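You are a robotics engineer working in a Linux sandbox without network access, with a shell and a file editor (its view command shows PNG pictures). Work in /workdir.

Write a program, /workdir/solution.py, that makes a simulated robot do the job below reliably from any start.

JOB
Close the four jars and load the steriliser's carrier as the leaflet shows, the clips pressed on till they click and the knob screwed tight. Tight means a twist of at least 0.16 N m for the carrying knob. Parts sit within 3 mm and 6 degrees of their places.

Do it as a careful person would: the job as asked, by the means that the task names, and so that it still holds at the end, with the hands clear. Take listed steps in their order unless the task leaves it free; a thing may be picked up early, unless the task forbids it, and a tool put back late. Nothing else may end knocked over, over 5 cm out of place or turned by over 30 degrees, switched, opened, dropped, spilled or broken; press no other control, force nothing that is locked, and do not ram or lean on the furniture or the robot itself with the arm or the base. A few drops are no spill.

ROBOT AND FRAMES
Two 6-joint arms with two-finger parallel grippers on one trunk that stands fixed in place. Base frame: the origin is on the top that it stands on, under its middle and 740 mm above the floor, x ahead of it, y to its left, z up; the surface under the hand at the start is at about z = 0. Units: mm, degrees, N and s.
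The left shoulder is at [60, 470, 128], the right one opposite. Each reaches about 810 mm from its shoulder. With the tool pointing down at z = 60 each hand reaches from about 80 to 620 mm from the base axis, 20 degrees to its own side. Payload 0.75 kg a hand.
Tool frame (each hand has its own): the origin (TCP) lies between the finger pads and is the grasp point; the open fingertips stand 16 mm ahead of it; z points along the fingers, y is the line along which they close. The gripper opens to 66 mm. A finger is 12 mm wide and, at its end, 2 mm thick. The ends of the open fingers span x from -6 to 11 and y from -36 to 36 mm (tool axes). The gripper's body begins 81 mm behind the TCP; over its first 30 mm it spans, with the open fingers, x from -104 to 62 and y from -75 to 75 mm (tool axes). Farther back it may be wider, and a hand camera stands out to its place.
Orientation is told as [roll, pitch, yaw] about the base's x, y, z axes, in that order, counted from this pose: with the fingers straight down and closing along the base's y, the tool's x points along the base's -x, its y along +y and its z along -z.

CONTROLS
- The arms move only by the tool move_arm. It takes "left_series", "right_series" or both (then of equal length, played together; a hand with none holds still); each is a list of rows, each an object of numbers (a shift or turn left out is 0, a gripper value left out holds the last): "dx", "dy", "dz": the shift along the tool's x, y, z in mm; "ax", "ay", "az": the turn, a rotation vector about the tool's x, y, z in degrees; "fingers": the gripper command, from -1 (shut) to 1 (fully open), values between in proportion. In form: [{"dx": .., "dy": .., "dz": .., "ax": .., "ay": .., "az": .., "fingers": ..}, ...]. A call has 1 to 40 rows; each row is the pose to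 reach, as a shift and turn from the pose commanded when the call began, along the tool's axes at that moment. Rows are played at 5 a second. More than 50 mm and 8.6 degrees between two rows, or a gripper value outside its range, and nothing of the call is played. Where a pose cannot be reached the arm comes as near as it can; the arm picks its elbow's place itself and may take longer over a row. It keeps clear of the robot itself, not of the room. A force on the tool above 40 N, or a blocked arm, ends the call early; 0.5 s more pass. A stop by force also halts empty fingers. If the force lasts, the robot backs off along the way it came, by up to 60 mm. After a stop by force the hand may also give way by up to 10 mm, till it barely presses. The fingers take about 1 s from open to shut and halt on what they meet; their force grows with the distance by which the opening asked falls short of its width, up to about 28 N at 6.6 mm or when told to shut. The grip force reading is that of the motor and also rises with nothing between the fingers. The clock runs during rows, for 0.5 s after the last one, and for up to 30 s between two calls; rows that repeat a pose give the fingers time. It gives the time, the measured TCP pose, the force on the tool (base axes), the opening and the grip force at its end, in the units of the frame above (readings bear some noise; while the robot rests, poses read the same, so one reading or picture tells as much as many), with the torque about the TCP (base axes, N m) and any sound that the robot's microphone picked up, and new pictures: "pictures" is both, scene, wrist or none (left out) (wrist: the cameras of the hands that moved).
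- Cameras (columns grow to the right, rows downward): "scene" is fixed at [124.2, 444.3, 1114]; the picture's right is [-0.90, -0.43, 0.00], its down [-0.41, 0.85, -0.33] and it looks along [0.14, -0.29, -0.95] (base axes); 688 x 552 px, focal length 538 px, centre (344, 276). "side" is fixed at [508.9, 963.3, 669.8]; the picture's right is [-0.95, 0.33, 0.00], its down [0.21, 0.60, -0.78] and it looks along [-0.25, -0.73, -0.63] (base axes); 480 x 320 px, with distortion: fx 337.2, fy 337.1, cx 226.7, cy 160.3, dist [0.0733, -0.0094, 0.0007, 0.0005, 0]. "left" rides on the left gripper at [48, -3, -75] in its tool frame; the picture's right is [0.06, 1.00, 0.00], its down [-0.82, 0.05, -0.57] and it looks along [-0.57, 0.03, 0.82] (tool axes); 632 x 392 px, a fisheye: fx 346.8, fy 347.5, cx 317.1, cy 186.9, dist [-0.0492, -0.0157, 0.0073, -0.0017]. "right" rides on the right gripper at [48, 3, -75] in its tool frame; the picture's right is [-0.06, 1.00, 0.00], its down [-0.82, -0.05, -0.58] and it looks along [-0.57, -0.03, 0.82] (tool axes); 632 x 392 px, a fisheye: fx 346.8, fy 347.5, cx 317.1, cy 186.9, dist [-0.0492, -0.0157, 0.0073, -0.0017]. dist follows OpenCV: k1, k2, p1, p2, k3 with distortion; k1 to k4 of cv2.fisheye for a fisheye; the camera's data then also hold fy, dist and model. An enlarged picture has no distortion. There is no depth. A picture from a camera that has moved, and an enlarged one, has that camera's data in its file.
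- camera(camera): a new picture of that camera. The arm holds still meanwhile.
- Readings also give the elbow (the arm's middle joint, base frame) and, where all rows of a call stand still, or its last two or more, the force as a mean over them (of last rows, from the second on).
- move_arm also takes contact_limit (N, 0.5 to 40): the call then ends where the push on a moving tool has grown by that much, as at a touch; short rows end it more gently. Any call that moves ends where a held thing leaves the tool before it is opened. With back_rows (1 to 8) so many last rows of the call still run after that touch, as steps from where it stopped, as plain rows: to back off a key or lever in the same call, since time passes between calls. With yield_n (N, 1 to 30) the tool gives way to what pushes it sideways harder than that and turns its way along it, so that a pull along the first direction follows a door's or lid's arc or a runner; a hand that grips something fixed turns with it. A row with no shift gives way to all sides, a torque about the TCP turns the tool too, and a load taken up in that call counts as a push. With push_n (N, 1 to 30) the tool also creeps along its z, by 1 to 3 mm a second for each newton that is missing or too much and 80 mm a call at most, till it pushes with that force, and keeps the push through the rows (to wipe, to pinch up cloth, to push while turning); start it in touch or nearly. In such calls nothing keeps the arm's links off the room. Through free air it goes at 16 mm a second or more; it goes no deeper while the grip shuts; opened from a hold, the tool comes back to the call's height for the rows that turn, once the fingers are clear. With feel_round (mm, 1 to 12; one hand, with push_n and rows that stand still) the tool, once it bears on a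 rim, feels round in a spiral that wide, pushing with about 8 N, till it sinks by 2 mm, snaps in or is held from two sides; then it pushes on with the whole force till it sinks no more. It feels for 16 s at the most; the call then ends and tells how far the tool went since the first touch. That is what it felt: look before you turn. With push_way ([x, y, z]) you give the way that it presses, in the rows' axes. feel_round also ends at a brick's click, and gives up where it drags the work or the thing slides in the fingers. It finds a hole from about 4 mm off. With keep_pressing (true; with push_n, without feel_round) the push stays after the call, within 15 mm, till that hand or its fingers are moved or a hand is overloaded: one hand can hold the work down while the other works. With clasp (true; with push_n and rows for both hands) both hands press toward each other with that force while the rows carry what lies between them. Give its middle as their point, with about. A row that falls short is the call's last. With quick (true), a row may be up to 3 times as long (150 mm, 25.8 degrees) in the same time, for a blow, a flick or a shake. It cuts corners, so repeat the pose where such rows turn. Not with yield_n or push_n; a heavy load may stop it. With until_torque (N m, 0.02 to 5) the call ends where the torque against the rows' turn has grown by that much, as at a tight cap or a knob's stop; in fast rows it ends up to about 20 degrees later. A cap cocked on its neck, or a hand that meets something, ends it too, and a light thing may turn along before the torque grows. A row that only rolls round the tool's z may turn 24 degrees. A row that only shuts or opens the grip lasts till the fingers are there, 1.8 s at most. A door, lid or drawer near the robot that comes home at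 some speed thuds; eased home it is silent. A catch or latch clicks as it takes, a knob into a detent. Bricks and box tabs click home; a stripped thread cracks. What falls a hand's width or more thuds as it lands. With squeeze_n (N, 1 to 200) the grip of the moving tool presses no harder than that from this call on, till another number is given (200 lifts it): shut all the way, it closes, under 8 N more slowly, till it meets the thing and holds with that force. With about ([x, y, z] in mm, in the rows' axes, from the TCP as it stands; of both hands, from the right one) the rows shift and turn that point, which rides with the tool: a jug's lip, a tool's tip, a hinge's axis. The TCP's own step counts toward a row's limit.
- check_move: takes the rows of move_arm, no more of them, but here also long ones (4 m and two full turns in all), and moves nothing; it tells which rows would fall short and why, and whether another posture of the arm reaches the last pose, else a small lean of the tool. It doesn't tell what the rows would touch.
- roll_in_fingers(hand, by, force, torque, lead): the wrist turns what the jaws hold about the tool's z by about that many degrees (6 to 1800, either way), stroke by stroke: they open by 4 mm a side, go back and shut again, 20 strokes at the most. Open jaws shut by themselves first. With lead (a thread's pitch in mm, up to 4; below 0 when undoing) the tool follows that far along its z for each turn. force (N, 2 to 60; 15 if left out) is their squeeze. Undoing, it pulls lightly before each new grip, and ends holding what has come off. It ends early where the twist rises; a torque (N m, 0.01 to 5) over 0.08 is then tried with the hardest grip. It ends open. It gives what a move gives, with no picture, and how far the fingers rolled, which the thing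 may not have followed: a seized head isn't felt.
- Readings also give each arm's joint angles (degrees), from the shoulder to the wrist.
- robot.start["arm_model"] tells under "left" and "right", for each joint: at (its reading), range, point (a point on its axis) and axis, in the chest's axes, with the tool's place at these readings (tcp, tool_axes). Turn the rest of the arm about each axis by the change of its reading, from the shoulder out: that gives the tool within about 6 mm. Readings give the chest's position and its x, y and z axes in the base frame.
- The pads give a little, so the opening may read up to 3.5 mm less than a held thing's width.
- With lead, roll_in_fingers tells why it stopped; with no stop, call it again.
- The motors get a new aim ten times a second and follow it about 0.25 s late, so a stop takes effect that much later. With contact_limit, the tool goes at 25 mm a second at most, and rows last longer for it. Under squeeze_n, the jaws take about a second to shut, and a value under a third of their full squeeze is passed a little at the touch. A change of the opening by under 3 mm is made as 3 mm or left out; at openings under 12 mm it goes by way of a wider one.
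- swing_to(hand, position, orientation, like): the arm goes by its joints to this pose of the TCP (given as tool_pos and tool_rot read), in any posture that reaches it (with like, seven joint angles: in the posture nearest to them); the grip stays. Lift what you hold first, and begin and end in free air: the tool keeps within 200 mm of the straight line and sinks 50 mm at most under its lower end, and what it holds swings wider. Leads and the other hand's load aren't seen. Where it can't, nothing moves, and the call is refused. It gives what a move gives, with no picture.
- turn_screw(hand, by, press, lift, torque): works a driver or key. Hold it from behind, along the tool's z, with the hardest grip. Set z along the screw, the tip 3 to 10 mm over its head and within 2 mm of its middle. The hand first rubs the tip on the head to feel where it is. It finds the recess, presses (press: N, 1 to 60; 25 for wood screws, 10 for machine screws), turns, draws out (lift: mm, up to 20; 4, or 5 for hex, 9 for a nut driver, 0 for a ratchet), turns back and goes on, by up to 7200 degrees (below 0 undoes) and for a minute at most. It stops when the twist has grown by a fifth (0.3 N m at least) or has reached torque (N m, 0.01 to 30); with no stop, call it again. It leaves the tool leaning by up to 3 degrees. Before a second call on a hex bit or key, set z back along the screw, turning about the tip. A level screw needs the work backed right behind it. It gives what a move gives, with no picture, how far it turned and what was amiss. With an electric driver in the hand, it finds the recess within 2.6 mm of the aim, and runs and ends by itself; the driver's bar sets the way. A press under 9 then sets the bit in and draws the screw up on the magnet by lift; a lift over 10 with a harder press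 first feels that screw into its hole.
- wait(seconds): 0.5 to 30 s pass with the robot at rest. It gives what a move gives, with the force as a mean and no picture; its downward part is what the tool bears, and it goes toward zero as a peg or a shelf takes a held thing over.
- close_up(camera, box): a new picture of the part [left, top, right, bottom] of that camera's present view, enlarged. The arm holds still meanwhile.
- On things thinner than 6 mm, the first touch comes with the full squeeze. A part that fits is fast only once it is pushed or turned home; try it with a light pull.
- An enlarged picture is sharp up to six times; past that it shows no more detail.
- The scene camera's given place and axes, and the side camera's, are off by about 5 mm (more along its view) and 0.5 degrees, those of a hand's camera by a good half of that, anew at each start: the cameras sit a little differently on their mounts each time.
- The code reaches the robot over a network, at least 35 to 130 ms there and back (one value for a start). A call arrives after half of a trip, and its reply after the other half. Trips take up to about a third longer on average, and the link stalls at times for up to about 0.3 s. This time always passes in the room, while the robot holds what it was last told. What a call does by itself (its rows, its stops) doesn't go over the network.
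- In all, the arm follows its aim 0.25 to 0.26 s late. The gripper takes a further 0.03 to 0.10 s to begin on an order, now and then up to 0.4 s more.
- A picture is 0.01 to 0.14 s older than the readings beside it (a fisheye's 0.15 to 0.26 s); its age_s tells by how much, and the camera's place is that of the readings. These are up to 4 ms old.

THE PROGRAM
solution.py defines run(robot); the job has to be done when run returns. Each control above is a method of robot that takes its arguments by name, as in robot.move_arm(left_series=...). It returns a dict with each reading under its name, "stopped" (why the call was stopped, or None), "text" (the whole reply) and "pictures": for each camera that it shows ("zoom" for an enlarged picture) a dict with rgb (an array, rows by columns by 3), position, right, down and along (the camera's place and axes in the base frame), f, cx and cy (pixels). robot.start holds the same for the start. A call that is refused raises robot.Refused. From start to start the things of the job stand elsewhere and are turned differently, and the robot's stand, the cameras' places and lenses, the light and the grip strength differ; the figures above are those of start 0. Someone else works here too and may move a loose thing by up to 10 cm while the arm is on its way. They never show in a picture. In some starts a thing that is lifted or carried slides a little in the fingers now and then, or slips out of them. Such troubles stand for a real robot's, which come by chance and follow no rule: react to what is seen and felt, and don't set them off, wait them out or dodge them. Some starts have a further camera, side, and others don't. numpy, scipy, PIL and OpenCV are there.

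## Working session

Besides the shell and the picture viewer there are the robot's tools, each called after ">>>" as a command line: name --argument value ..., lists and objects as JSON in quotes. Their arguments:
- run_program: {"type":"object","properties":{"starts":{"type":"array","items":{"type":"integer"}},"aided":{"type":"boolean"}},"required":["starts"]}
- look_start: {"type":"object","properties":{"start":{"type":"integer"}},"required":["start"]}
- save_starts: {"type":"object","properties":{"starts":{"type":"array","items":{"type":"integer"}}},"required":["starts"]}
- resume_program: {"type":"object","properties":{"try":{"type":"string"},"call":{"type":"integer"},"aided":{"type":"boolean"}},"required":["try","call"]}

Start 0 reads:
t: 0.0
left_tool_pos: [335.4, 249.5, 269.2]
left_tool_rot: [0.6, 0.6, -0.1]
left_wrist_force: [-0.5, 0.0, -0.2]
left_wrist_torque: [0.01, 0.01, -0.01]
left_grip_width: 65.9
left_finger_force: 0.1
left_joint angles: [38.7, -0.2, 0.0, 82.4, 0.0, 98.7, 38.5]
left_elbow: [106.1, 433.0, 428.0]
right_tool_pos: [339.5, -95.6, 243.3]
right_tool_rot: [-0.8, 0.6, 0.2]
right_wrist_force: [-0.1, -0.5, -0.6]
right_wrist_torque: [0.03, -0.04, 0.02]
right_grip_width: 65.9
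right_finger_force: 0.1
right_joint angles: [53.3, 24.4, 0.0, 52.8, 0.0, 103.8, 53.0]
right_elbow: [165.9, -327.0, 376.9]
chest position: [-0.1, -0.1, 127.9]
chest axes: [[1.0, 0.0, 0.0], [0.0, 1.0, 0.0], [0.0, 0.0, 1.0]]
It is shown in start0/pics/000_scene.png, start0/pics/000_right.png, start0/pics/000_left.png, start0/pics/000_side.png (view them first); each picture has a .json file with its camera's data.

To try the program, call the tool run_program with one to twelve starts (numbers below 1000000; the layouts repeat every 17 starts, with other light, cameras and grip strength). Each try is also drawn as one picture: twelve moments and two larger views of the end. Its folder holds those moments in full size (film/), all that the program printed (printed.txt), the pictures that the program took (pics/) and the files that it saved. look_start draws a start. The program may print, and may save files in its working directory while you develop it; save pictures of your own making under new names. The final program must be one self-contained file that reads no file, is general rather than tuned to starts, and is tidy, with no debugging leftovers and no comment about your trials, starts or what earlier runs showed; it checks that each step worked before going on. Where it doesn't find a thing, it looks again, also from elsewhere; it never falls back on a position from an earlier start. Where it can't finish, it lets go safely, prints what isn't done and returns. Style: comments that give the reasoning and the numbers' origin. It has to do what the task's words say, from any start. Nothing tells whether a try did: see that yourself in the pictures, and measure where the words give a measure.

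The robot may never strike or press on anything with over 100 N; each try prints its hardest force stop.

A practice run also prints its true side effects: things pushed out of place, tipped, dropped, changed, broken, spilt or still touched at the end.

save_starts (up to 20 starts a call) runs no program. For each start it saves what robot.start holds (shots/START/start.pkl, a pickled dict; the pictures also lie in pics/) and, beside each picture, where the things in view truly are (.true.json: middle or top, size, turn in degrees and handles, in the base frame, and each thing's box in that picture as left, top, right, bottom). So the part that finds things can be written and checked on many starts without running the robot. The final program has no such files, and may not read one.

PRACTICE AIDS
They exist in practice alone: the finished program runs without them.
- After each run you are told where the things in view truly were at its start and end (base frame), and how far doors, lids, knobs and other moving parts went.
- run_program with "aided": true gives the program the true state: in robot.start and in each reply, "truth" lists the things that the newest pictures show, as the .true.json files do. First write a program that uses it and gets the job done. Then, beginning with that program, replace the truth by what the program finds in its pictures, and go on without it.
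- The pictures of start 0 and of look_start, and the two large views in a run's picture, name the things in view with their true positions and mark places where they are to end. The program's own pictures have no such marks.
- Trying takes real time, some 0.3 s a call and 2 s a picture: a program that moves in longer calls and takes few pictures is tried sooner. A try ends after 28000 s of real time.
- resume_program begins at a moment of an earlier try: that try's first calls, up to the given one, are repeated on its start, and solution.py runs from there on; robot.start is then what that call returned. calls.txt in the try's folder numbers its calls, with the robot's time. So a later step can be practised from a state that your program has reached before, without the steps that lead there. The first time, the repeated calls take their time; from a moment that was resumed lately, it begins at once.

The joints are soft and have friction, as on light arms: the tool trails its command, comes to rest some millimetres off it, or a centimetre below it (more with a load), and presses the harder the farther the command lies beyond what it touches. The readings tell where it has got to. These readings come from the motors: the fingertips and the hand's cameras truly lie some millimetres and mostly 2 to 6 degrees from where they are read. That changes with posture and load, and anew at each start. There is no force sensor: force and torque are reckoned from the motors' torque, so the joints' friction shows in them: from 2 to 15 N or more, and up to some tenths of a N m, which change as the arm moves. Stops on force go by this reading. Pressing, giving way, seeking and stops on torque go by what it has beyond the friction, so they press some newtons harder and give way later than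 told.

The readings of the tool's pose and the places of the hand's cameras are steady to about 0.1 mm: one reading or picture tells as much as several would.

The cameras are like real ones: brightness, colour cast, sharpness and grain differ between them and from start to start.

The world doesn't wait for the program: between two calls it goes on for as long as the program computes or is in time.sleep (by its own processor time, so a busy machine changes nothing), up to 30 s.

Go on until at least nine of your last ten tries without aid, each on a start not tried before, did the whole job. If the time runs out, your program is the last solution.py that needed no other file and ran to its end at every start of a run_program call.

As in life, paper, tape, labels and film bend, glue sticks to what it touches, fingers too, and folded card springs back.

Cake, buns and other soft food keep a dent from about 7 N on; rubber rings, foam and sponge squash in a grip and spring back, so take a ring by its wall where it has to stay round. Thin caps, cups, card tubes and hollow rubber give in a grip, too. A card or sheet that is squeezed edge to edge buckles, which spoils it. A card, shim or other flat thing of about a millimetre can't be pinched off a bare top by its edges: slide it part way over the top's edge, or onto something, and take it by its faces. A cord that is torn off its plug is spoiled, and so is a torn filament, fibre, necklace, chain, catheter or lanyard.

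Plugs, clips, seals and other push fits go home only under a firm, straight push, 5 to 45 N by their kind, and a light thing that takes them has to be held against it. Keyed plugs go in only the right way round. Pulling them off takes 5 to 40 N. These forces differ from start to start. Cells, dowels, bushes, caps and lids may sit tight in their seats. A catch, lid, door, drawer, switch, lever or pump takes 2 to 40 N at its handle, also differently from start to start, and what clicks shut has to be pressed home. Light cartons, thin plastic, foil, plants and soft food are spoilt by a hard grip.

```bash
cd /workdir; ls -laR . | head -100; nproc; free -g; python3 -c "import numpy, scipy, cv2, PIL; print(numpy.__version__, scipy.__version__, cv2.__version__, PIL.__version__)"
```

```text
.:
total 16
drwxr-xr-x  4 agent agent 4096 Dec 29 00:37 .
drwxr-xr-x 22 root  root  4096 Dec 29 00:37 ..
drwxr-xr-x  2 agent agent 4096 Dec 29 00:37 pics
drwxr-xr-x  3 agent agent 4096 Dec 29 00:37 start0

./pics:
total 8
drwxr-xr-x 2 agent agent 4096 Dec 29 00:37 .
drwxr-xr-x 4 agent agent 4096 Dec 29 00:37 ..

./start0:
total 12
drwxr-xr-x 3 agent agent 4096 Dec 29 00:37 .
drwxr-xr-x 4 agent agent 4096 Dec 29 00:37 ..
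drwxr-xr-x 2 agent agent 4096 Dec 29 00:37 pics

./start0/pics:
total 1592
drwxr-xr-x 2 agent agent   4096 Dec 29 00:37 .
drwxr-xr-x 3 agent agent   4096 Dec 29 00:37 ..
-rw-r--r-- 1 agent agent    271 Jan  1  1970 000_left.json
-rw-r--r-- 1 agent agent 297223 Jan  1  1970 000_left.png
-rw-r--r-- 1 agent agent    275 Jan  1  1970 000_right.json
-rw-r--r-- 1 agent agent 396666 Jan  1  1970 000_right.png
-rw-r--r-- 1 agent agent    197 Jan  1  1970 000_scene.json
-rw-r--r-- 1 agent agent 617346 Jan  1  1970 000_scene.png
-rw-r--r-- 1 agent agent    271 Jan  1  1970 000_side.json
-rw-r--r-- 1 agent agent 288986 Jan  1  1970 000_side.png
2
               total        used        free      shared  buff/cache   available
Mem:               3           0           3           0           0           3
Swap:              0           0           0
2.3.5 1.16.1 4.12.0 12.3.0
```

View /workdir/start0/pics/000_scene.png

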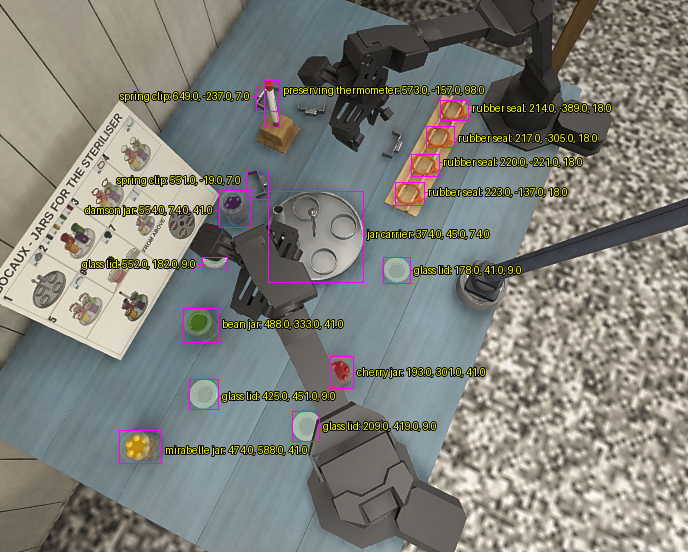

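View /workdir/start0/pics/000_right.png

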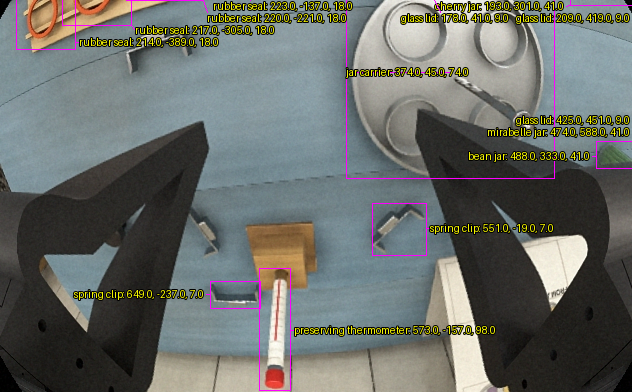

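View /workdir/start0/pics/000_left.png

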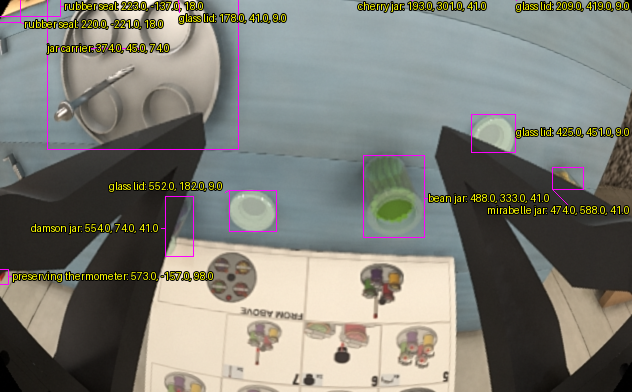

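View /workdir/start0/pics/000_side.png

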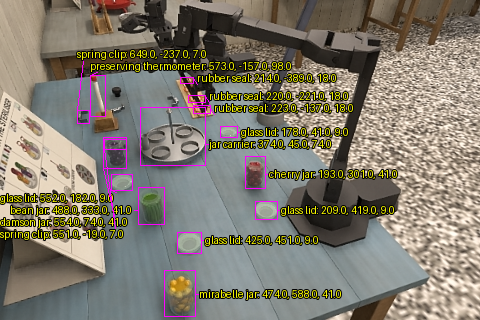

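>>> save_starts --starts '[0,1,2,3,4,5,6,7,8,9,10,11,12,13,14,15,16]'

```text
shots/0: start.pkl, pics/000_scene.true.json, pics/000_right.true.json, pics/000_left.true.json, pics/000_side.true.json
shots/1: start.pkl, pics/000_scene.true.json, pics/000_right.true.json, pics/000_left.true.json, pics/000_side.true.json
shots/2: start.pkl, pics/000_scene.true.json, pics/000_right.true.json, pics/000_left.true.json, pics/000_side.true.json
shots/3: start.pkl, pics/000_scene.true.json, pics/000_right.true.json, pics/000_left.true.json, pics/000_side.true.json
shots/4: start.pkl, pics/000_scene.true.json, pics/000_right.true.json, pics/000_left.true.json, pics/000_side.true.json
shots/5: start.pkl, pics/000_scene.true.json, pics/000_right.true.json, pics/000_left.true.json, pics/000_side.true.json
shots/6: start.pkl, pics/000_scene.true.json, pics/000_right.true.json, pics/000_left.true.json, pics/000_side.true.json
shots/7: start.pkl, pics/000_scene.true.json, pics/000_right.true.json, pics/000_left.true.json, pics/000_side.true.json
shots/8: start.pkl, pics/000_scene.true.json, pics/000_right.true.json, pics/000_left.true.json, pics/000_side.true.json
shots/9: start.pkl, pics/000_scene.true.json, pics/000_right.true.json, pics/000_left.true.json, pics/000_side.true.json
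shots/10: start.pkl, pics/000_scene.true.json, pics/000_right.true.json, pics/000_left.true.json, pics/000_side.true.json
shots/11: start.pkl, pics/000_scene.true.json, pics/000_right.true.json, pics/000_left.true.json, pics/000_side.true.json
shots/12: start.pkl, pics/000_scene.true.json, pics/000_right.true.json, pics/000_left.true.json, pics/000_side.true.json
shots/13: start.pkl, pics/000_scene.true.json, pics/000_right.true.json, pics/000_left.true.json, pics/000_side.true.json
shots/14: start.pkl, pics/000_scene.true.json, pics/000_right.true.json, pics/000_left.true.json, pics/000_side.true.json
shots/15: start.pkl, pics/000_scene.true.json, pics/000_right.true.json, pics/000_left.true.json, pics/000_side.true.json
shots/16: start.pkl, pics/000_scene.true.json, pics/000_right.true.json, pics/000_left.true.json, pics/000_side.true.json
```

```bash
cd /workdir; cat start0/pics/*.json; ls -R shots | head -40
```

```text
{"position": [289.0, 247.5, 345.4], "right": [-0.0584, 0.9982, 0.0118], "down": [0.823, 0.0414, 0.5666], "along": [0.5651, 0.0428, -0.8239], "f": 346.8, "cx": 317.1, "cy": 186.9, "fy": 347.5, "dist": [-0.0492, -0.0157, 0.0073, -0.0017], "model": "fisheye", "age_s": 0.22}{"position": [293.5, -92.1, 319.5], "right": [0.0547, 0.9984, -0.0137], "down": [0.8223, -0.0373, 0.5678], "along": [0.5664, -0.0423, -0.8231], "f": 346.8, "cx": 317.1, "cy": 186.9, "fy": 347.5, "dist": [-0.0492, -0.0157, 0.0073, -0.0017], "model": "fisheye", "age_s": 0.195}{"position": [124.2, 444.3, 1114.0], "right": [-0.9017, -0.4323, 0.0], "down": [-0.4088, 0.8527, -0.3253], "along": [0.1406, -0.2933, -0.9456], "f": 538.3, "cx": 344.0, "cy": 276.0, "age_s": 0.069}{"position": [508.9, 963.3, 669.8], "right": [-0.9453, 0.3262, 0.0], "down": [0.2053, 0.5951, -0.777], "along": [-0.2534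, -0.7345, -0.6295], "f": 337.2, "cx": 226.7, "cy": 160.3, "fy": 337.1, "dist": [0.0733, -0.0094, 0.0007, 0.0005, 0], "model": "radial", "age_s": 0.07}shots:
0
1
10
11
12
13
14
15
16
2
3
4
5
6
7
8
9

shots/0:
pics
start.pkl

shots/0/pics:
000_left.json
000_left.png
000_left.true.json
000_right.json
000_right.png
000_right.true.json
000_scene.json
000_scene.png
000_scene.true.json
000_side.json
000_side.png
000_side.true.json

shots/1:
pics
start.pkl
```

```bash
cd /workdir; cat shots/0/pics/000_scene.true.json; echo; python3 -c "
import pickle
d=pickle.load(open('shots/0/start.pkl','rb'))
for k,v in d.items():
    if k=='pictures':
        for c,p in v.items(): print(c,{a:(b if a!='rgb' else b.shape) for a,b in p.items()})
    else: print(k,':',v)
"
```

```text
{"time_s": 0.0, "things": [{"name": "jar carrier", "centre": [374.0, 45.0, 74.0], "size": [214.0, 214.0, 147.0], "yaw": -92.0, "tilt": 0, "foot_top_z": [0.0, 147.0], "box": [268, 191, 363, 282]}, {"name": "cherry jar", "centre": [193.0, 301.0, 41.0], "size": [57.0, 57.0, 81.0], "yaw": -99.0, "tilt": 0, "foot_top_z": [0.0, 81.0], "box": [330, 356, 353, 388]}, {"name": "rubber seal", "centre": [223.0, -137.0, 18.0], "size": [68.0, 57.0, 4.0], "yaw": 178.0, "tilt": 0, "foot_top_z": [16.0, 20.0], "box": [395, 182, 424, 205]}, {"name": "glass lid", "centre": [552.0, 182.0, 9.0], "size": [57.0, 57.0, 17.0], "yaw": 3.0, "tilt": 0, "foot_top_z": [0.0, 17.0], "box": [202, 257, 227, 269]}, {"name": "bean jar", "centre": [488.0, 333.0, 41.0], "size": [57.0, 57.0, 81.0], "yaw": 152.0, "tilt": 0, "foot_top_z": [0.0, 81.0], "box": [183, 308, 218, 342]}, {"name": "rubber seal", "centre": [220.0, -221.0, 18.0], "size": [68.0, 57.0, 4.0], "yaw": 178.0, "tilt": 0, "foot_top_z": [16.0, 20.0], "box": [411, 154, 439, 176]}, {"name":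 "glass lid", "centre": [178.0, 41.0, 9.0], "size": [57.0, 57.0, 17.0], "yaw": 155.0, "tilt": 0, "foot_top_z": [0.0, 17.0], "box": [383, 257, 410, 283]}, {"name": "mirabelle jar", "centre": [474.0, 588.0, 41.0], "size": [57.0, 57.0, 81.0], "yaw": 169.0, "tilt": 0, "foot_top_z": [0.0, 81.0], "box": [119, 430, 161, 463]}, {"name": "rubber seal", "centre": [217.0, -305.0, 18.0], "size": [68.0, 57.0, 4.0], "yaw": 178.0, "tilt": 0, "foot_top_z": [16.0, 20.0], "box": [426, 126, 454, 147]}, {"name": "glass lid", "centre": [425.0, 451.0, 9.0], "size": [57.0, 57.0, 17.0], "yaw": 24.0, "tilt": 0, "foot_top_z": [0.0, 17.0], "box": [189, 379, 218, 409]}, {"name": "damson jar", "centre": [554.0, 74.0, 41.0], "size": [57.0, 57.0, 81.0], "yaw": 128.0, "tilt": 0, "foot_top_z": [0.0, 81.0], "box": [219, 190, 250, 227]}, {"name": "rubber seal", "centre": [214.0, -389.0, 18.0], "size": [68.0, 57.0, 4.0], "yaw": 178.0, "tilt": 0, "foot_top_z": [16.0, 20.0], "box": [440, 100, 468, 120]}, {"name": "glass lid", "centre": [209.0, 419.0, 9.0], "size": [57.0, 57.0, 17.0], "yaw": 134.0, "tilt": 0, "foot_top_z": [0.0, 17.0], "box": [292, 411, 319, 441]}, {"name": "preserving thermometer", "centre": [573.0, -157.0, 98.0], "size": [17.0, 17.0, 184.0], "yaw": -92.0, "tilt": 0, "foot_top_z": [6.0, 190.0], "box": [264, 80, 279, 127]}, {"name": "spring clip", "centre": [649.0, -237.0, 7.0], "size": [68.0, 14.0, 34.0], "yaw": 86.0, "tilt": 90, "foot_top_z": [0.0, 14.0], "box": [256, 85, 279, 111]}, {"name": "spring clip", "centre": [551.0, -19.0, 7.0], "size": [68.0, 14.0, 34.0], "yaw": -44.0, "tilt": 90, "foot_top_z": [0.0, 14.0], "box": [247, 169, 268, 199]}]}
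stopped : None
text : t: 0.0
left_tool_pos: [335.4, 249.5, 269.2]
left_tool_rot: [0.6, 0.6, -0.1]
left_wrist_force: [-0.5, 0.0, -0.2]
left_wrist_torque: [0.01, 0.01, -0.01]
left_grip_width: 65.9
left_finger_force: 0.1
left_joint angles: [38.7, -0.2, 0.0, 82.4, 0.0, 98.7, 38.5]
left_elbow: [106.1, 433.0, 428.0]
right_tool_pos: [339.5, -95.6, 243.3]
right_tool_rot: [-0.8, 0.6, 0.2]
right_wrist_force: [-0.1, -0.5, -0.6]
right_wrist_torque: [0.03, -0.04, 0.02]
right_grip_width: 65.9
right_finger_force: 0.1
right_joint angles: [53.3, 24.4, 0.0, 52.8, 0.0, 103.8, 53.0]
right_elbow: [165.9, -327.0, 376.9]
chest position: [-0.1, -0.1, 127.9]
chest axes: [[1.0, 0.0, 0.0], [0.0, 1.0, 0.0], [0.0, 0.0, 1.0]]
t : 0.0
left_tool_pos : [335.4, 249.5, 269.2]
left_tool_rot : [0.6, 0.6, -0.1]
left_wrist_force : [-0.5, 0.0, -0.2]
left_wrist_torque : [0.01, 0.01, -0.01]
left_grip_width : 65.9
left_finger_force : 0.1
left_joint angles : [38.7, -0.2, 0.0, 82.4, 0.0, 98.7, 38.5]
left_elbow : [106.1, 433.0, 428.0]
right_tool_pos : [339.5, -95.6, 243.3]
right_tool_rot : [-0.8, 0.6, 0.2]
right_wrist_force : [-0.1, -0.5, -0.6]
right_wrist_torque : [0.03, -0.04, 0.02]
right_grip_width : 65.9
right_finger_force : 0.1
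right_joint angles : [53.3, 24.4, 0.0, 52.8, 0.0, 103.8, 53.0]
right_elbow : [165.9, -327.0, 376.9]
chest position : [-0.1, -0.1, 127.9]
chest axes : [[1.0, 0.0, 0.0], [0.0, 1.0, 0.0], [0.0, 0.0, 1.0]]
scene {'position': array([ 124.2,  444.3, 1114. ]), 'right': array([-0.9017, -0.4323,  0.    ]), 'down': array([-0.4088,  0.8527, -0.3253]), 'along': array([ 0.1406, -0.2933, -0.9456]), 'f': 538.3, 'cx': 344.0, 'cy': 276.0, 'age_s': 0.069, 'rgb': (552, 688, 3)}
right {'position': array([293.5, -92.1, 319.5]), 'right': array([ 0.0547,  0.9984, -0.0137]), 'down': array([ 0.8223, -0.0373,  0.5678]), 'along': array([ 0.5664, -0.0423, -0.8231]), 'f': 346.8, 'cx': 317.1, 'cy': 186.9, 'fy': 347.5, 'dist': array([-0.0492, -0.0157,  0.0073, -0.0017]), 'model': 'fisheye', 'age_s': 0.195, 'rgb': (392, 632, 3)}
left {'position': array([289. , 247.5, 345.4]), 'right': array([-0.0584,  0.9982,  0.0118]), 'down': array([0.823 , 0.0414, 0.5666]), 'along': array([ 0.5651,  0.0428, -0.8239]), 'f': 346.8, 'cx': 317.1, 'cy': 186.9, 'fy': 347.5, 'dist': array([-0.0492, -0.0157,  0.0073, -0.0017]), 'model': 'fisheye', 'age_s': 0.22, 'rgb': (392, 632, 3)}
side {'position': array([508.9, 963.3, 669.8]), 'right': array([-0.9453,  0.3262,  0.    ]), 'down': array([ 0.2053,  0.5951, -0.777 ]), 'along': array([-0.2534, -0.7345, -0.6295]), 'f': 337.2, 'cx': 226.7, 'cy': 160.3, 'fy': 337.1, 'dist': array([ 0.0733, -0.0094,  0.0007,  0.0005,  0.    ]), 'model': 'radial', 'age_s': 0.07, 'rgb': (320, 480, 3)}
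arm_model : {'left': {'at': [38.7, -0.21, 0.0, 82.44, -0.03, 98.66, 38.52], 'range': [[-175.0, 175.0], [-104.0, 70.0], [0.0, 0.0], [2.0, 178.0], [-175.0, 175.0], [-105.0, 126.0], [-175.0, 175.0]], 'point': [[60.0, 470.0, -48.0], [60.0, 470.0, 0.0], [60.0, 470.0, 0.0], [105.6, 433.4, 300.2], [260.3, 309.5, 327.3], [337.6, 247.6, 340.8], [336.3, 248.6, 236.0]], 'axis': [[0.0, 0.0, -1.0], [0.6253, 0.7804, 0.0], [0.0, 0.0, 0.0], [0.6253, 0.7804, 0.0], [-0.7732, 0.6196, -0.1351], [0.6252, 0.7804, 0.0005], [0.0119, -0.0102, 0.9999]], 'slides': [False, False, False, False, False, False, False], 'tcp': [335.3, 249.6, 141.1], 'tool_axes': [[-0.9999, 0.0023, 0.0112], [0.0025, 0.9999, 0.0102], [-0.0112, 0.0102, -0.9999]]}, 'right': {'at': [53.27, 24.38, 0.0, 52.84, 0.01, 103.79, 53.0], 'range': [[-175.0, 175.0], [-104.0, 70.0], [0.0, 0.0], [2.0, 178.0], [-175.0, 175.0], [-105.0, 126.0], [-175.0, 175.0]], 'point': [[60.0, -470.0, -48.0], [60.0, -470.0, 0.0], [60.0, -470.0, 0.0], [166.5, -327.3, 248.7], [283.1, -170.9, 292.9], [341.5, -92.8, 315.0], [340.3, -94.2, 210.3]], 'axis': [[0.0, 0.0, 1.0], [-0.8015, 0.598, 0.0], [0.0, 0.0, 0.0], [-0.8015, 0.598, 0.0], [0.5832, 0.7817, 0.2211], [-0.8015, 0.598, 0.0002], [-0.0107, -0.0141, -0.9998]], 'slides': [False, False, False, False, False, False, False], 'tcp': [339.4, -95.6, 115.3], 'tool_axes': [[-0.9999, -0.004, 0.01], [-0.0042, 0.9999, -0.014], [-0.0099, -0.0141, -0.9999]]}}
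```

```bash
cd /workdir; python3 -c "
from PIL import Image
import numpy as np
for g,(a,b) in enumerate([(0,6),(6,12),(12,17)]):
    W=Image.new('RGB',(688*3,552*2))
    for i,s in enumerate(range(a,b)):
        W.paste(Image.open(f'shots/{s}/pics/000_scene.png'),((i%3)*688,(i//3)*552))
    W.save(f'/tmp/m{g}.png')
"
```

```text
(no output)
```

View /tmp/m0.png

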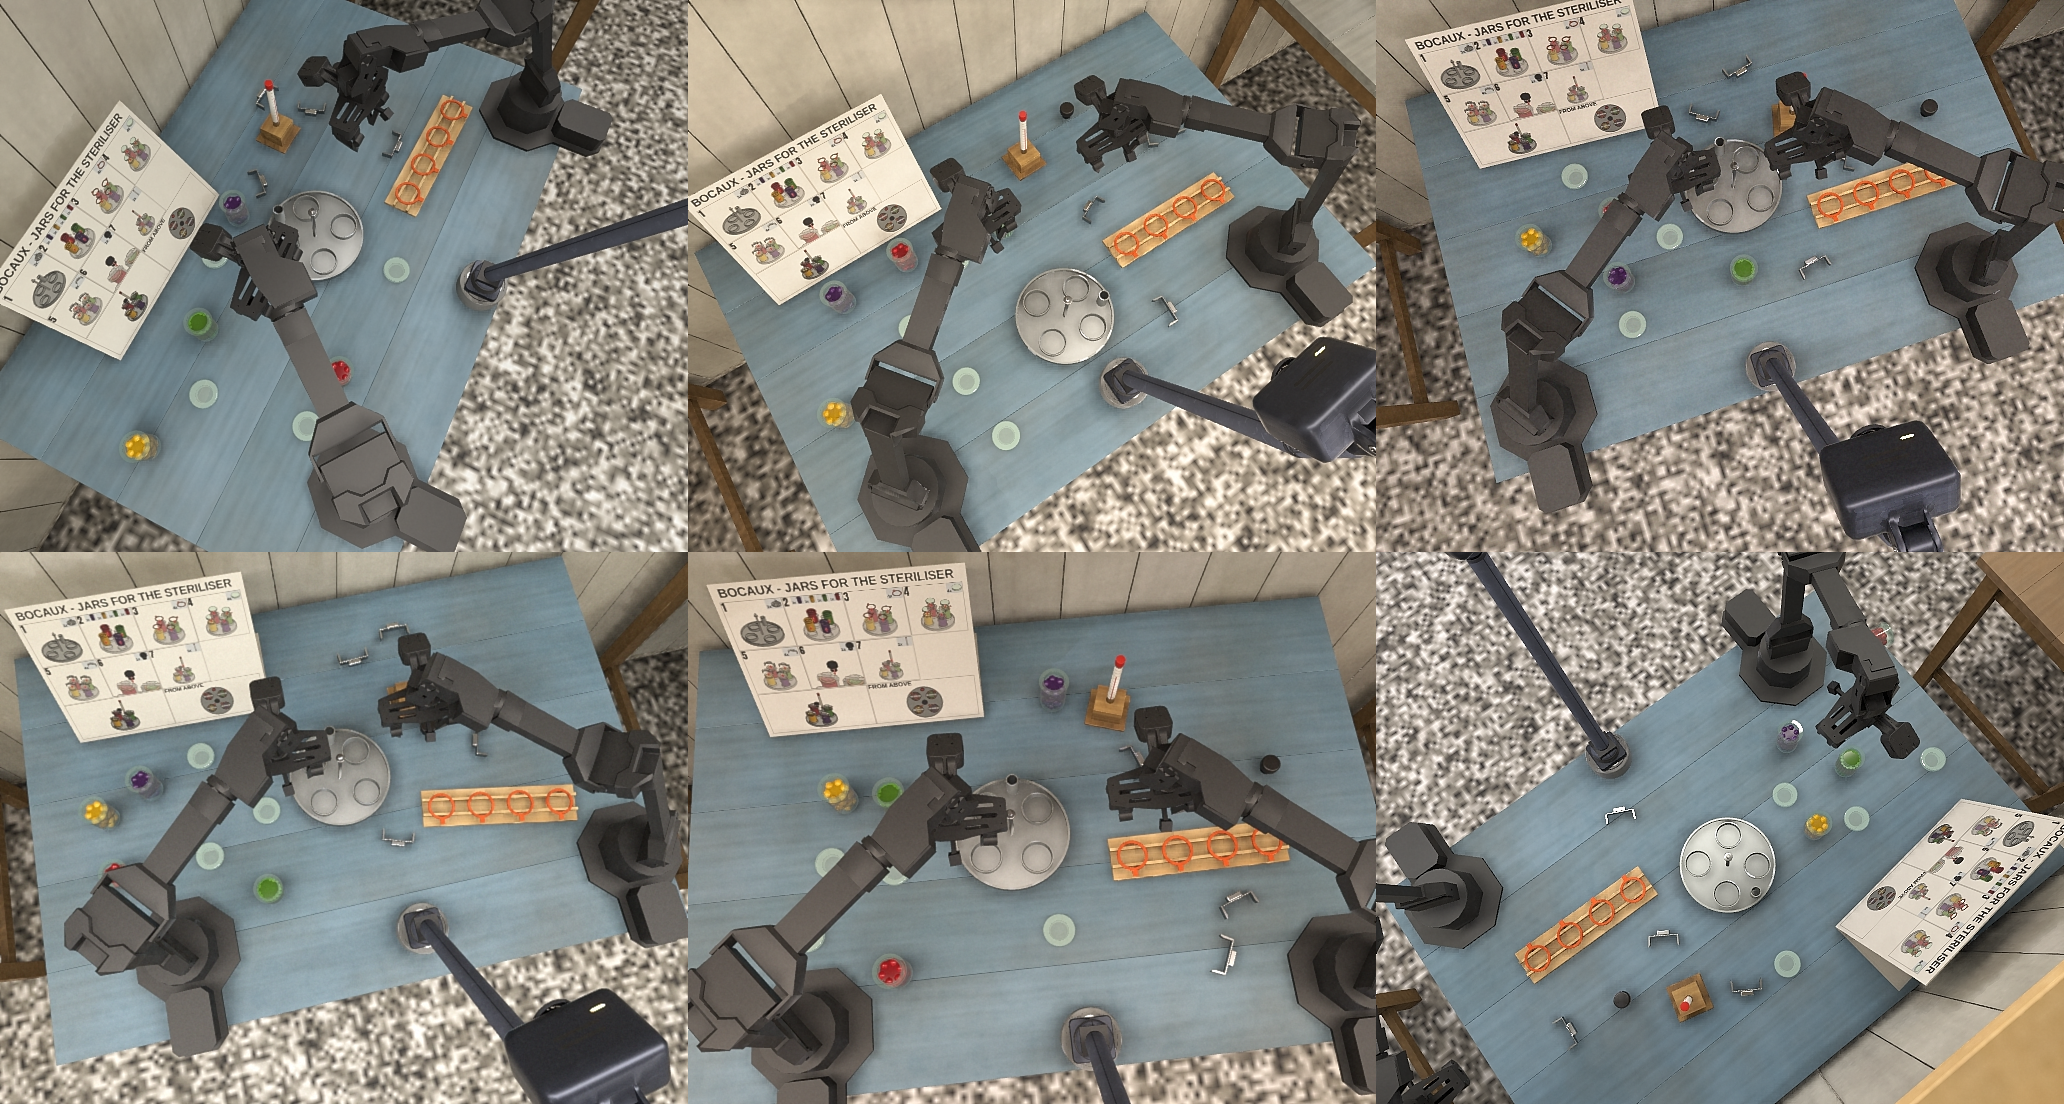

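View /tmp/m1.png

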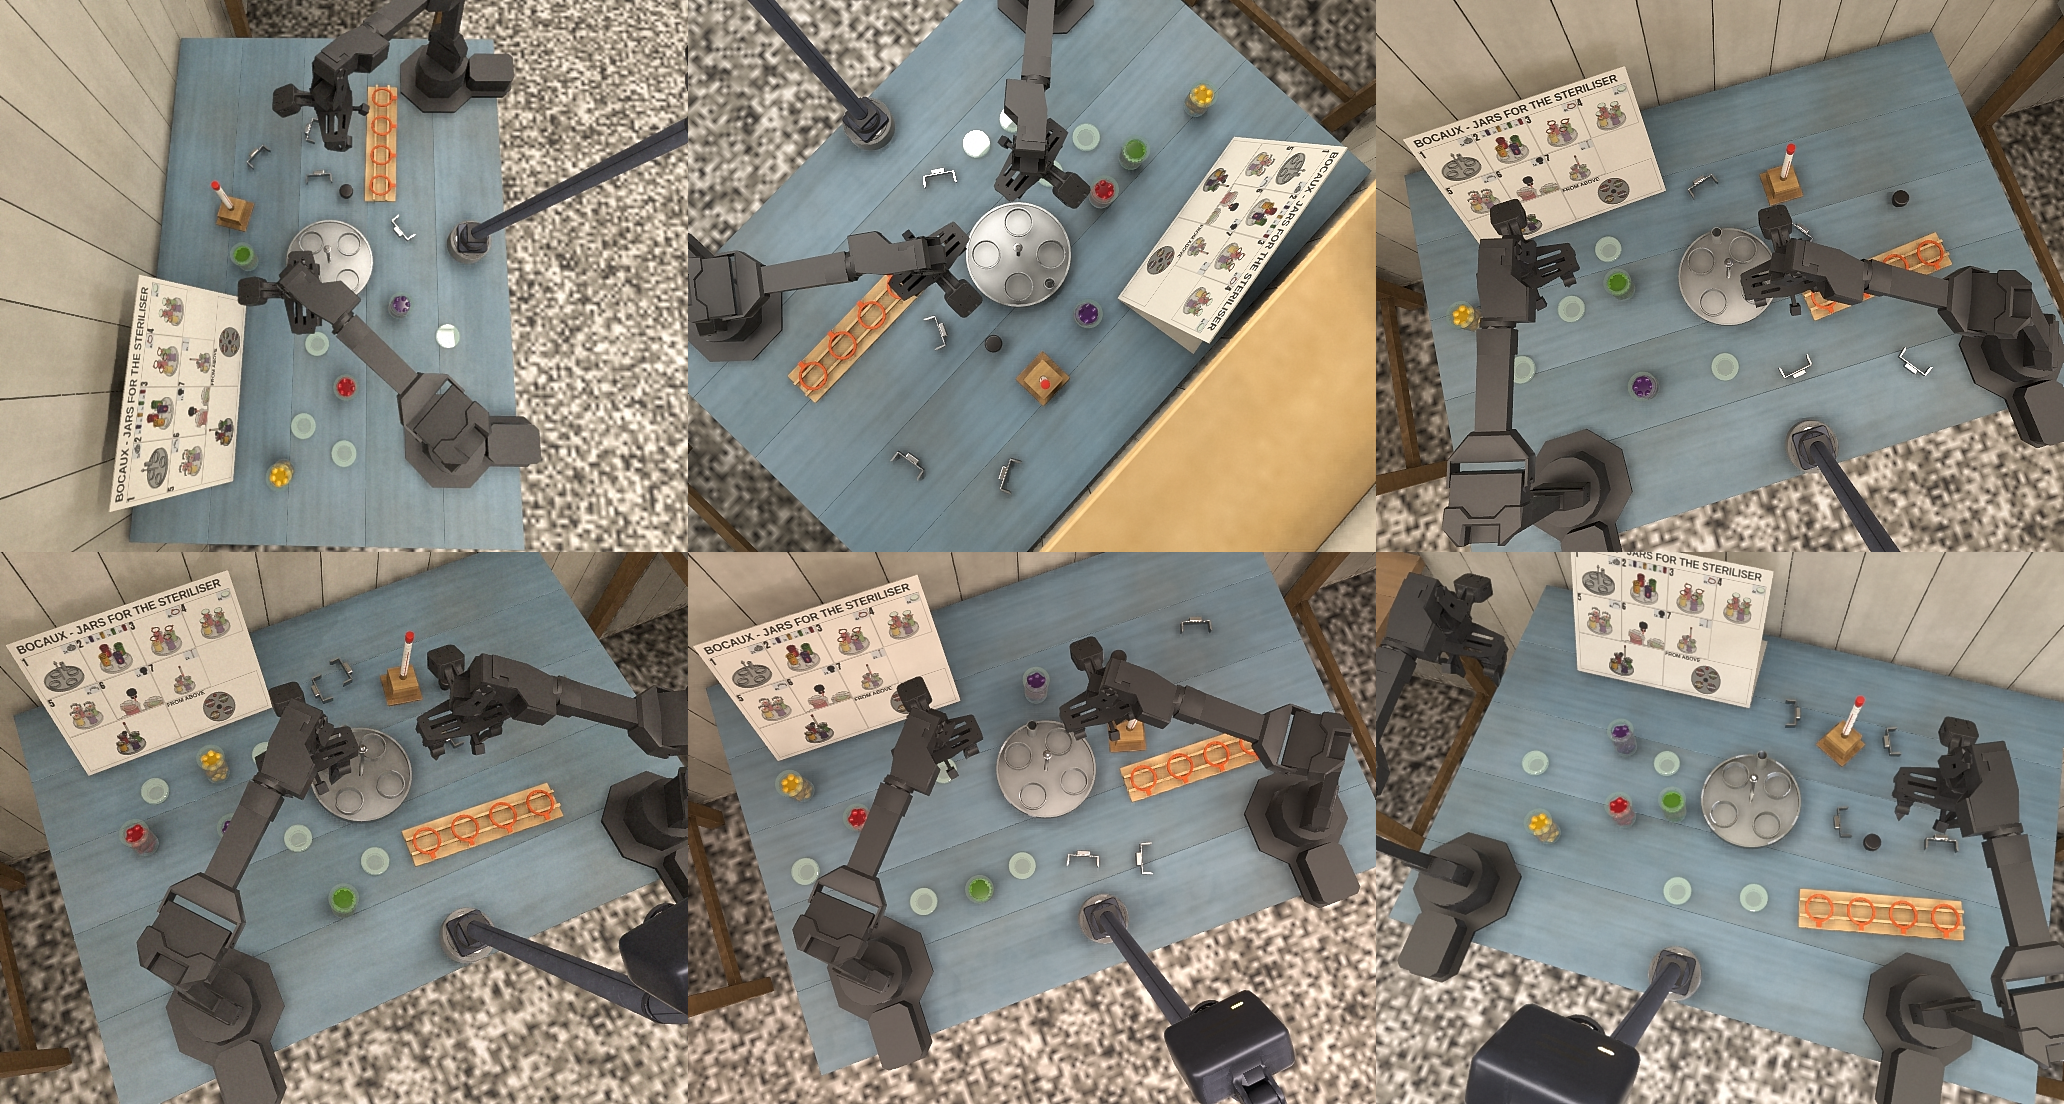

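View /tmp/m2.png

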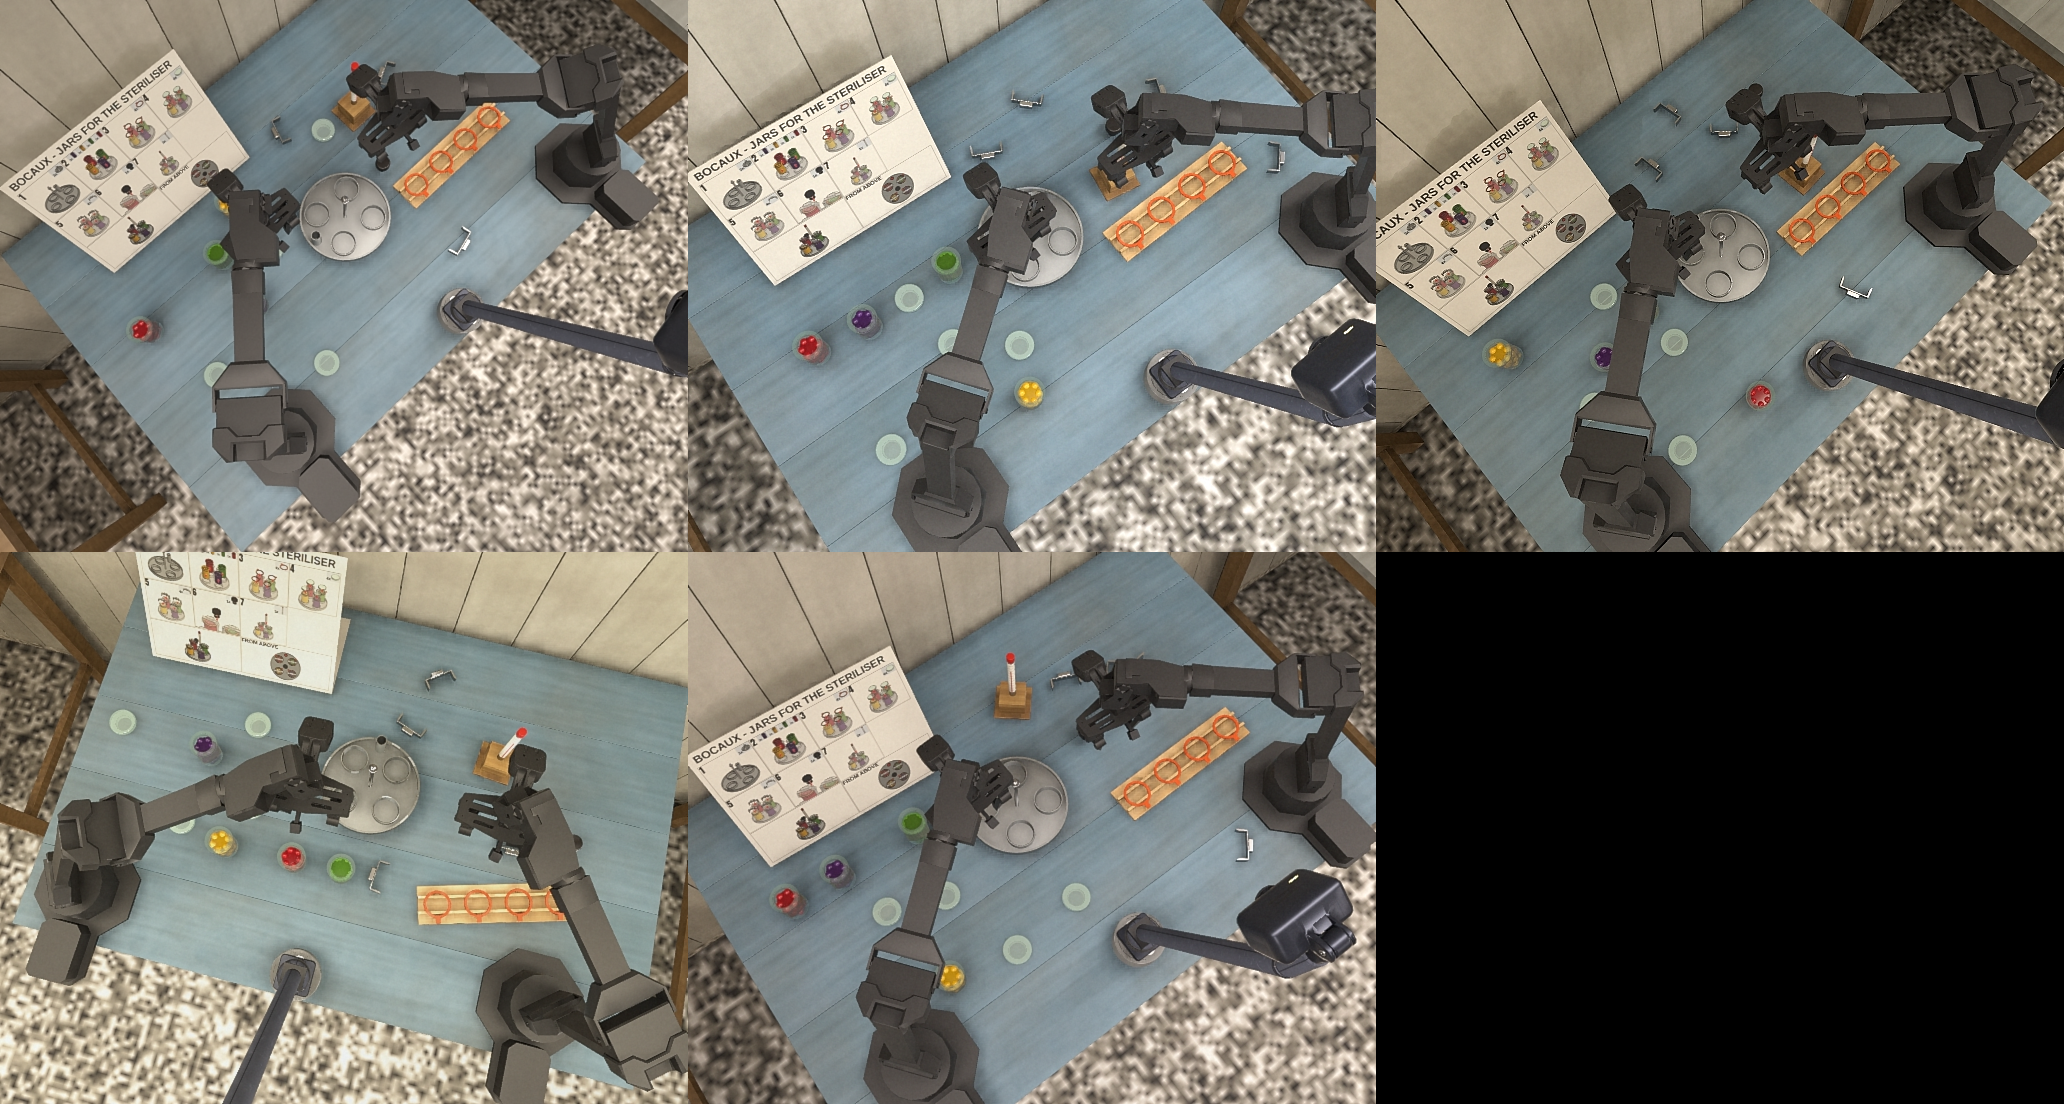

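```bash
cd /workdir; cat > solution.py <<'E'
import numpy as np
from PIL import Image
def run(robot):
    print([k for k in dir(robot) if not k.startswith('_')])
    print(robot.start.get('truth'))
    boxes={'a':[0,0,310,200],'b':[20,50,130,125],'c':[110,40,220,120],'d':[190,30,300,110],'e':[40,100,150,180],'f':[120,90,230,170],'g':[185,115,285,185],'h':[85,125,185,195],
      'rack':[410,260,610,340],'clips':[510,325,590,440],'therm':[385,90,465,190],'knob':[555,190,610,235],'jars':[110,210,230,280],'lid':[340,350,400,405],'car':[255,215,395,345]}
    for k,b in boxes.items():
        r=robot.close_up(camera='scene',box=b)
        p=r['pictures']['zoom']
        print(k,{a:(b if a!='rgb' else b.shape) for a,b in p.items()}, r.keys())
        Image.fromarray(p['rgb']).save(f'z_{k}.png')
    print(r['text'])
E
```

```text
(no output)
```

>>> run_program --starts '[4]' --aided true

```text
start 4: the program ran to its end; ended at 5 s after 15 calls; force stops 0; side effects: none; picture: runs/002_start4/film.png
truly, at the start (base frame, mm): jar carrier middle [372.0, 97.0, 74.0], turned -96.0 degrees; cherry jar middle [141.0, 320.0, 41.0], turned -96.0 degrees; rubber seal middle [301.0, -118.0, 18.0], turned -179.0 degrees; glass lid middle [186.0, 31.0, 9.0], turned -58.0 degrees; bean jar middle [453.0, 310.0, 41.0], turned -170.0 degrees; rubber seal middle [302.0, -202.0, 18.0], turned -179.0 degrees; glass lid middle [326.0, 317.0, 9.0], turned -81.0 degrees; mirabelle jar middle [471.0, 407.0, 41.0], turned 145.0 degrees; rubber seal middle [303.0, -286.0, 18.0], turned -179.0 degrees; glass lid middle [222.0, 476.0, 9.0], turned -133.0 degrees; damson jar middle [642.0, -10.0, 41.0], turned -17.0 degrees; rubber seal middle [304.0, -370.0, 18.0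], turned -179.0 degrees; glass lid middle [350.0, 433.0, 9.0], turned -136.0 degrees; preserving thermometer middle [610.0, -116.0, 98.0], turned -108.0 degrees; spring clip middle [203.0, -296.0, 7.0], turned 111.0 degrees; spring clip middle [493.0, -152.0, 7.0], turned 17.0 degrees
truly, at the end (base frame, mm): jar carrier middle [372.0, 97.0, 74.0], turned -96.0 degrees; cherry jar middle [141.0, 320.0, 41.0], turned -96.0 degrees; rubber seal middle [301.0, -118.0, 18.0], turned -179.0 degrees; glass lid middle [186.0, 31.0, 9.0], turned -58.0 degrees; bean jar middle [453.0, 310.0, 41.0], turned -170.0 degrees; rubber seal middle [302.0, -202.0, 18.0], turned -179.0 degrees; glass lid middle [326.0, 317.0, 9.0], turned -81.0 degrees; mirabelle jar middle [471.0, 407.0, 41.0], turned 145.0 degrees; rubber seal middle [303.0, -286.0, 18.0], turned -179.0 degrees; glass lid middle [222.0, 476.0, 9.0], turned -133.0 degrees; damson jar middle [642.0, -10.0, 41.0], turned -17.0 degrees; rubber seal middle [304.0, -370.0, 18.0], turned -179.0 degrees; glass lid middle [350.0, 433.0, 9.0], turned -136.0 degrees; preserving thermometer middle [610.0, -116.0, 98.0], turned -108.0 degrees; spring clip middle [203.0, -296.0, 7.0], turned 111.0 degrees; spring clip middle [493.0, -152.0, 7.0], turned 17.0 degrees
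down': array([-0.9553,  0.0966, -0.2793]), 'along': array([ 0.2779, -0.0281, -0.9602]), 'f': 2113.6, 'cx': -227.0, 'cy': 193.4, 'age_s': 0.086, 'rgb': (552, 688, 3)} dict_keys(['stopped', 'text', '3.44 times; it has an f, cx and cy of its own', 'truth', 'pictures'])
clips {'position': array([  67.3,   91.7, 1117.9]), 'right': array([-0.1006, -0.9949,  0.    ]), 'down': array([-0.9553,  0.0966, -0.2793]), 'along': array([ 0.2779, -0.0281, -0.9602]), 'f': 2949.2, 'cx': -644.8, 'cy': -235.2, 'age_s': 0.083, 'rgb': (552, 688, 3)} dict_keys(['stopped', 'text', '4.80 times; it has an f, cx and cy of its own', 'truth', 'pictures'])
therm {'position': array([  67.3,   91.7, 1117.9]), 'right': array([-0.1006, -0.9949,  0.    ]), 'down': array([-0.9553,  0.0966, -0.2793]), 'along': array([ 0.2779, -0.0281, -0.9602]), 'f': 3391.6, 'cx': -103.1, 'cy': 1026.7, 'age_s': 0.11, 'rgb': (552, 688, 3)} dict_keys(['stopped', 'text', '5.52 times; it has an f, cx and cy of its own', 'truth', 'pictures'])
knob {'position': array([  67.3,   91.7, 1117.9]), 'right': array([-0.1006, -0.9949,  0.    ]), 'down': array([-0.9553,  0.0966, -0.2793]), 'along': array([ 0.2779, -0.0281, -0.9602]), 'f': 7536.9, 'cx': -2581.6, 'cy': 1054.9, 'age_s': 0.091, 'rgb': (552, 688, 3)} dict_keys(['stopped', 'text', '12.27 times; it has an f, cx and cy of its own', 'truth', 'pictures'])
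jars {'position': array([  67.3,   91.7, 1117.9]), 'right': array([-0.1006, -0.9949,  0.    ]), 'down': array([-0.9553,  0.0966, -0.2793]), 'along': array([ 0.2779, -0.0281, -0.9602]), 'f': 3522.7, 'cx': 1341.6, 'cy': 453.7, 'age_s': 0.068, 'rgb': (552, 688, 3)} dict_keys(['stopped', 'text', '5.73 times; it has an f, cx and cy of its own', 'truth', 'pictures'])
lid {'position': array([  67.3,   91.7, 1117.9]), 'right': array([-0.1006, -0.9949,  0.    ]), 'down': array([-0.9553,  0.0966, -0.2793]), 'along': array([ 0.2779, -0.0281, -0.9602]), 'f': 6166.5, 'cx': 83.1, 'cy': -742.7, 'age_s': 0.105, 'rgb': (552, 688, 3)} dict_keys(['stopped', 'text', '10.04 times; it has an f, cx and cy of its own', 'truth', 'pictures'])
car {'position': array([  67.3,   91.7, 1117.9]), 'right': array([-0.1006, -0.9949,  0.    ]), 'down': array([-0.9553,  0.0966, -0.2793]), 'along': array([ 0.2779, -0.0281, -0.9602]), 'f': 2608.9, 'cx': 424.7, 'cy': 259.0, 'age_s': 0.112, 'rgb': (552, 688, 3)} dict_keys(['stopped', 'text', '4.25 times; it has an f, cx and cy of its own', 'truth', 'pictures'])
4.25 times; it has an f, cx and cy of its own
```

```bash
cd /workdir; ls runs/002_start4 runs/002_start4/*/ | head -80; head -c 1500 runs/002_start4/printed.txt; cat runs/002_start4/calls.txt | head -5
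```

```text
runs/002_start4:
calls.txt
film
film.png
pics
printed.txt
solution.py
z_a.png
z_b.png
z_c.png
z_car.png
z_clips.png
z_d.png
z_e.png
z_f.png
z_g.png
z_h.png
z_jars.png
z_knob.png
z_lid.png
z_rack.png
z_therm.png

runs/002_start4/film/:
00_0s.png
01_0s.png
02_0s.png
03_0s.png
04_0s.png
05_0s.png
06_5s.png
07_5s.png
08_5s.png
09_5s.png
10_5s.png
11_5s.png

runs/002_start4/pics/:
000_left.json
000_left.png
000_right.json
000_right.png
000_scene.json
000_scene.png
000_side.json
000_side.png
001_zoom.json
001_zoom.png
002_zoom.json
002_zoom.png
003_zoom.json
003_zoom.png
004_zoom.json
004_zoom.png
005_zoom.json
005_zoom.png
006_zoom.json
006_zoom.png
007_zoom.json
007_zoom.png
008_zoom.json
008_zoom.png
009_zoom.json
009_zoom.png
010_zoom.json
010_zoom.png
011_zoom.json
011_zoom.png
012_zoom.json
012_zoom.png
013_zoom.json
013_zoom.png
014_zoom.json
014_zoom.png
015_zoom.json
015_zoom.png
['Refused', 'start']
[{'name': 'jar carrier', 'centre': [372.0, 97.0, 74.0], 'size': [214.0, 214.0, 147.0], 'yaw': -96.0, 'tilt': 0, 'foot_top_z': [0.0, 147.0]}, {'name': 'cherry jar', 'centre': [141.0, 320.0, 41.0], 'size': [57.0, 57.0, 81.0], 'yaw': -96.0, 'tilt': 0, 'foot_top_z': [0.0, 81.0]}, {'name': 'rubber seal', 'centre': [301.0, -118.0, 18.0], 'size': [68.0, 57.0, 4.0], 'yaw': -179.0, 'tilt': 0, 'foot_top_z': [16.0, 20.0]}, {'name': 'glass lid', 'centre': [186.0, 31.0, 9.0], 'size': [57.0, 57.0, 17.0], 'yaw': -58.0, 'tilt': 0, 'foot_top_z': [0.0, 17.0]}, {'name': 'bean jar', 'centre': [453.0, 310.0, 41.0], 'size': [57.0, 57.0, 81.0], 'yaw': -170.0, 'tilt': 0, 'foot_top_z': [0.0, 81.0]}, {'name': 'rubber seal', 'centre': [302.0, -202.0, 18.0], 'size': [68.0, 57.0, 4.0], 'yaw': -179.0, 'tilt': 0, 'foot_top_z': [16.0, 20.0]}, {'name': 'glass lid', 'centre': [326.0, 317.0, 9.0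], 'size': [57.0, 57.0, 17.0], 'yaw': -81.0, 'tilt': 0, 'foot_top_z': [0.0, 17.0]}, {'name': 'mirabelle jar', 'centre': [471.0, 407.0, 41.0], 'size': [57.0, 57.0, 81.0], 'yaw': 145.0, 'tilt': 0, 'foot_top_z': [0.0, 81.0]}, {'name': 'rubber seal', 'centre': [303.0, -286.0, 18.0], 'size': [68.0, 57.0, 4.0], 'yaw': -179.0, 'tilt': 0, 'foot_top_z': [16.0, 20.0]}, {'name': 'glass lid', 'centre': [222.0, 476.0, 9.0], 'size': [57.0, 57.0, 17.0], 'yaw': -133.0, 'tilt': 0, 'foot_top_z': [0.0, 17.0]}, {'name': 'damson jar', 'centre': [642.0, -10.0, 41.0], 'size': [57.0, 57.0, 81.0], 'yaw': -17.0, 'tilt': 0, '1 0.1 s close_up
2 0.3 s close_up
3 0.7 s close_up
4 0.9 s close_up
5 1.2 s close_up
```

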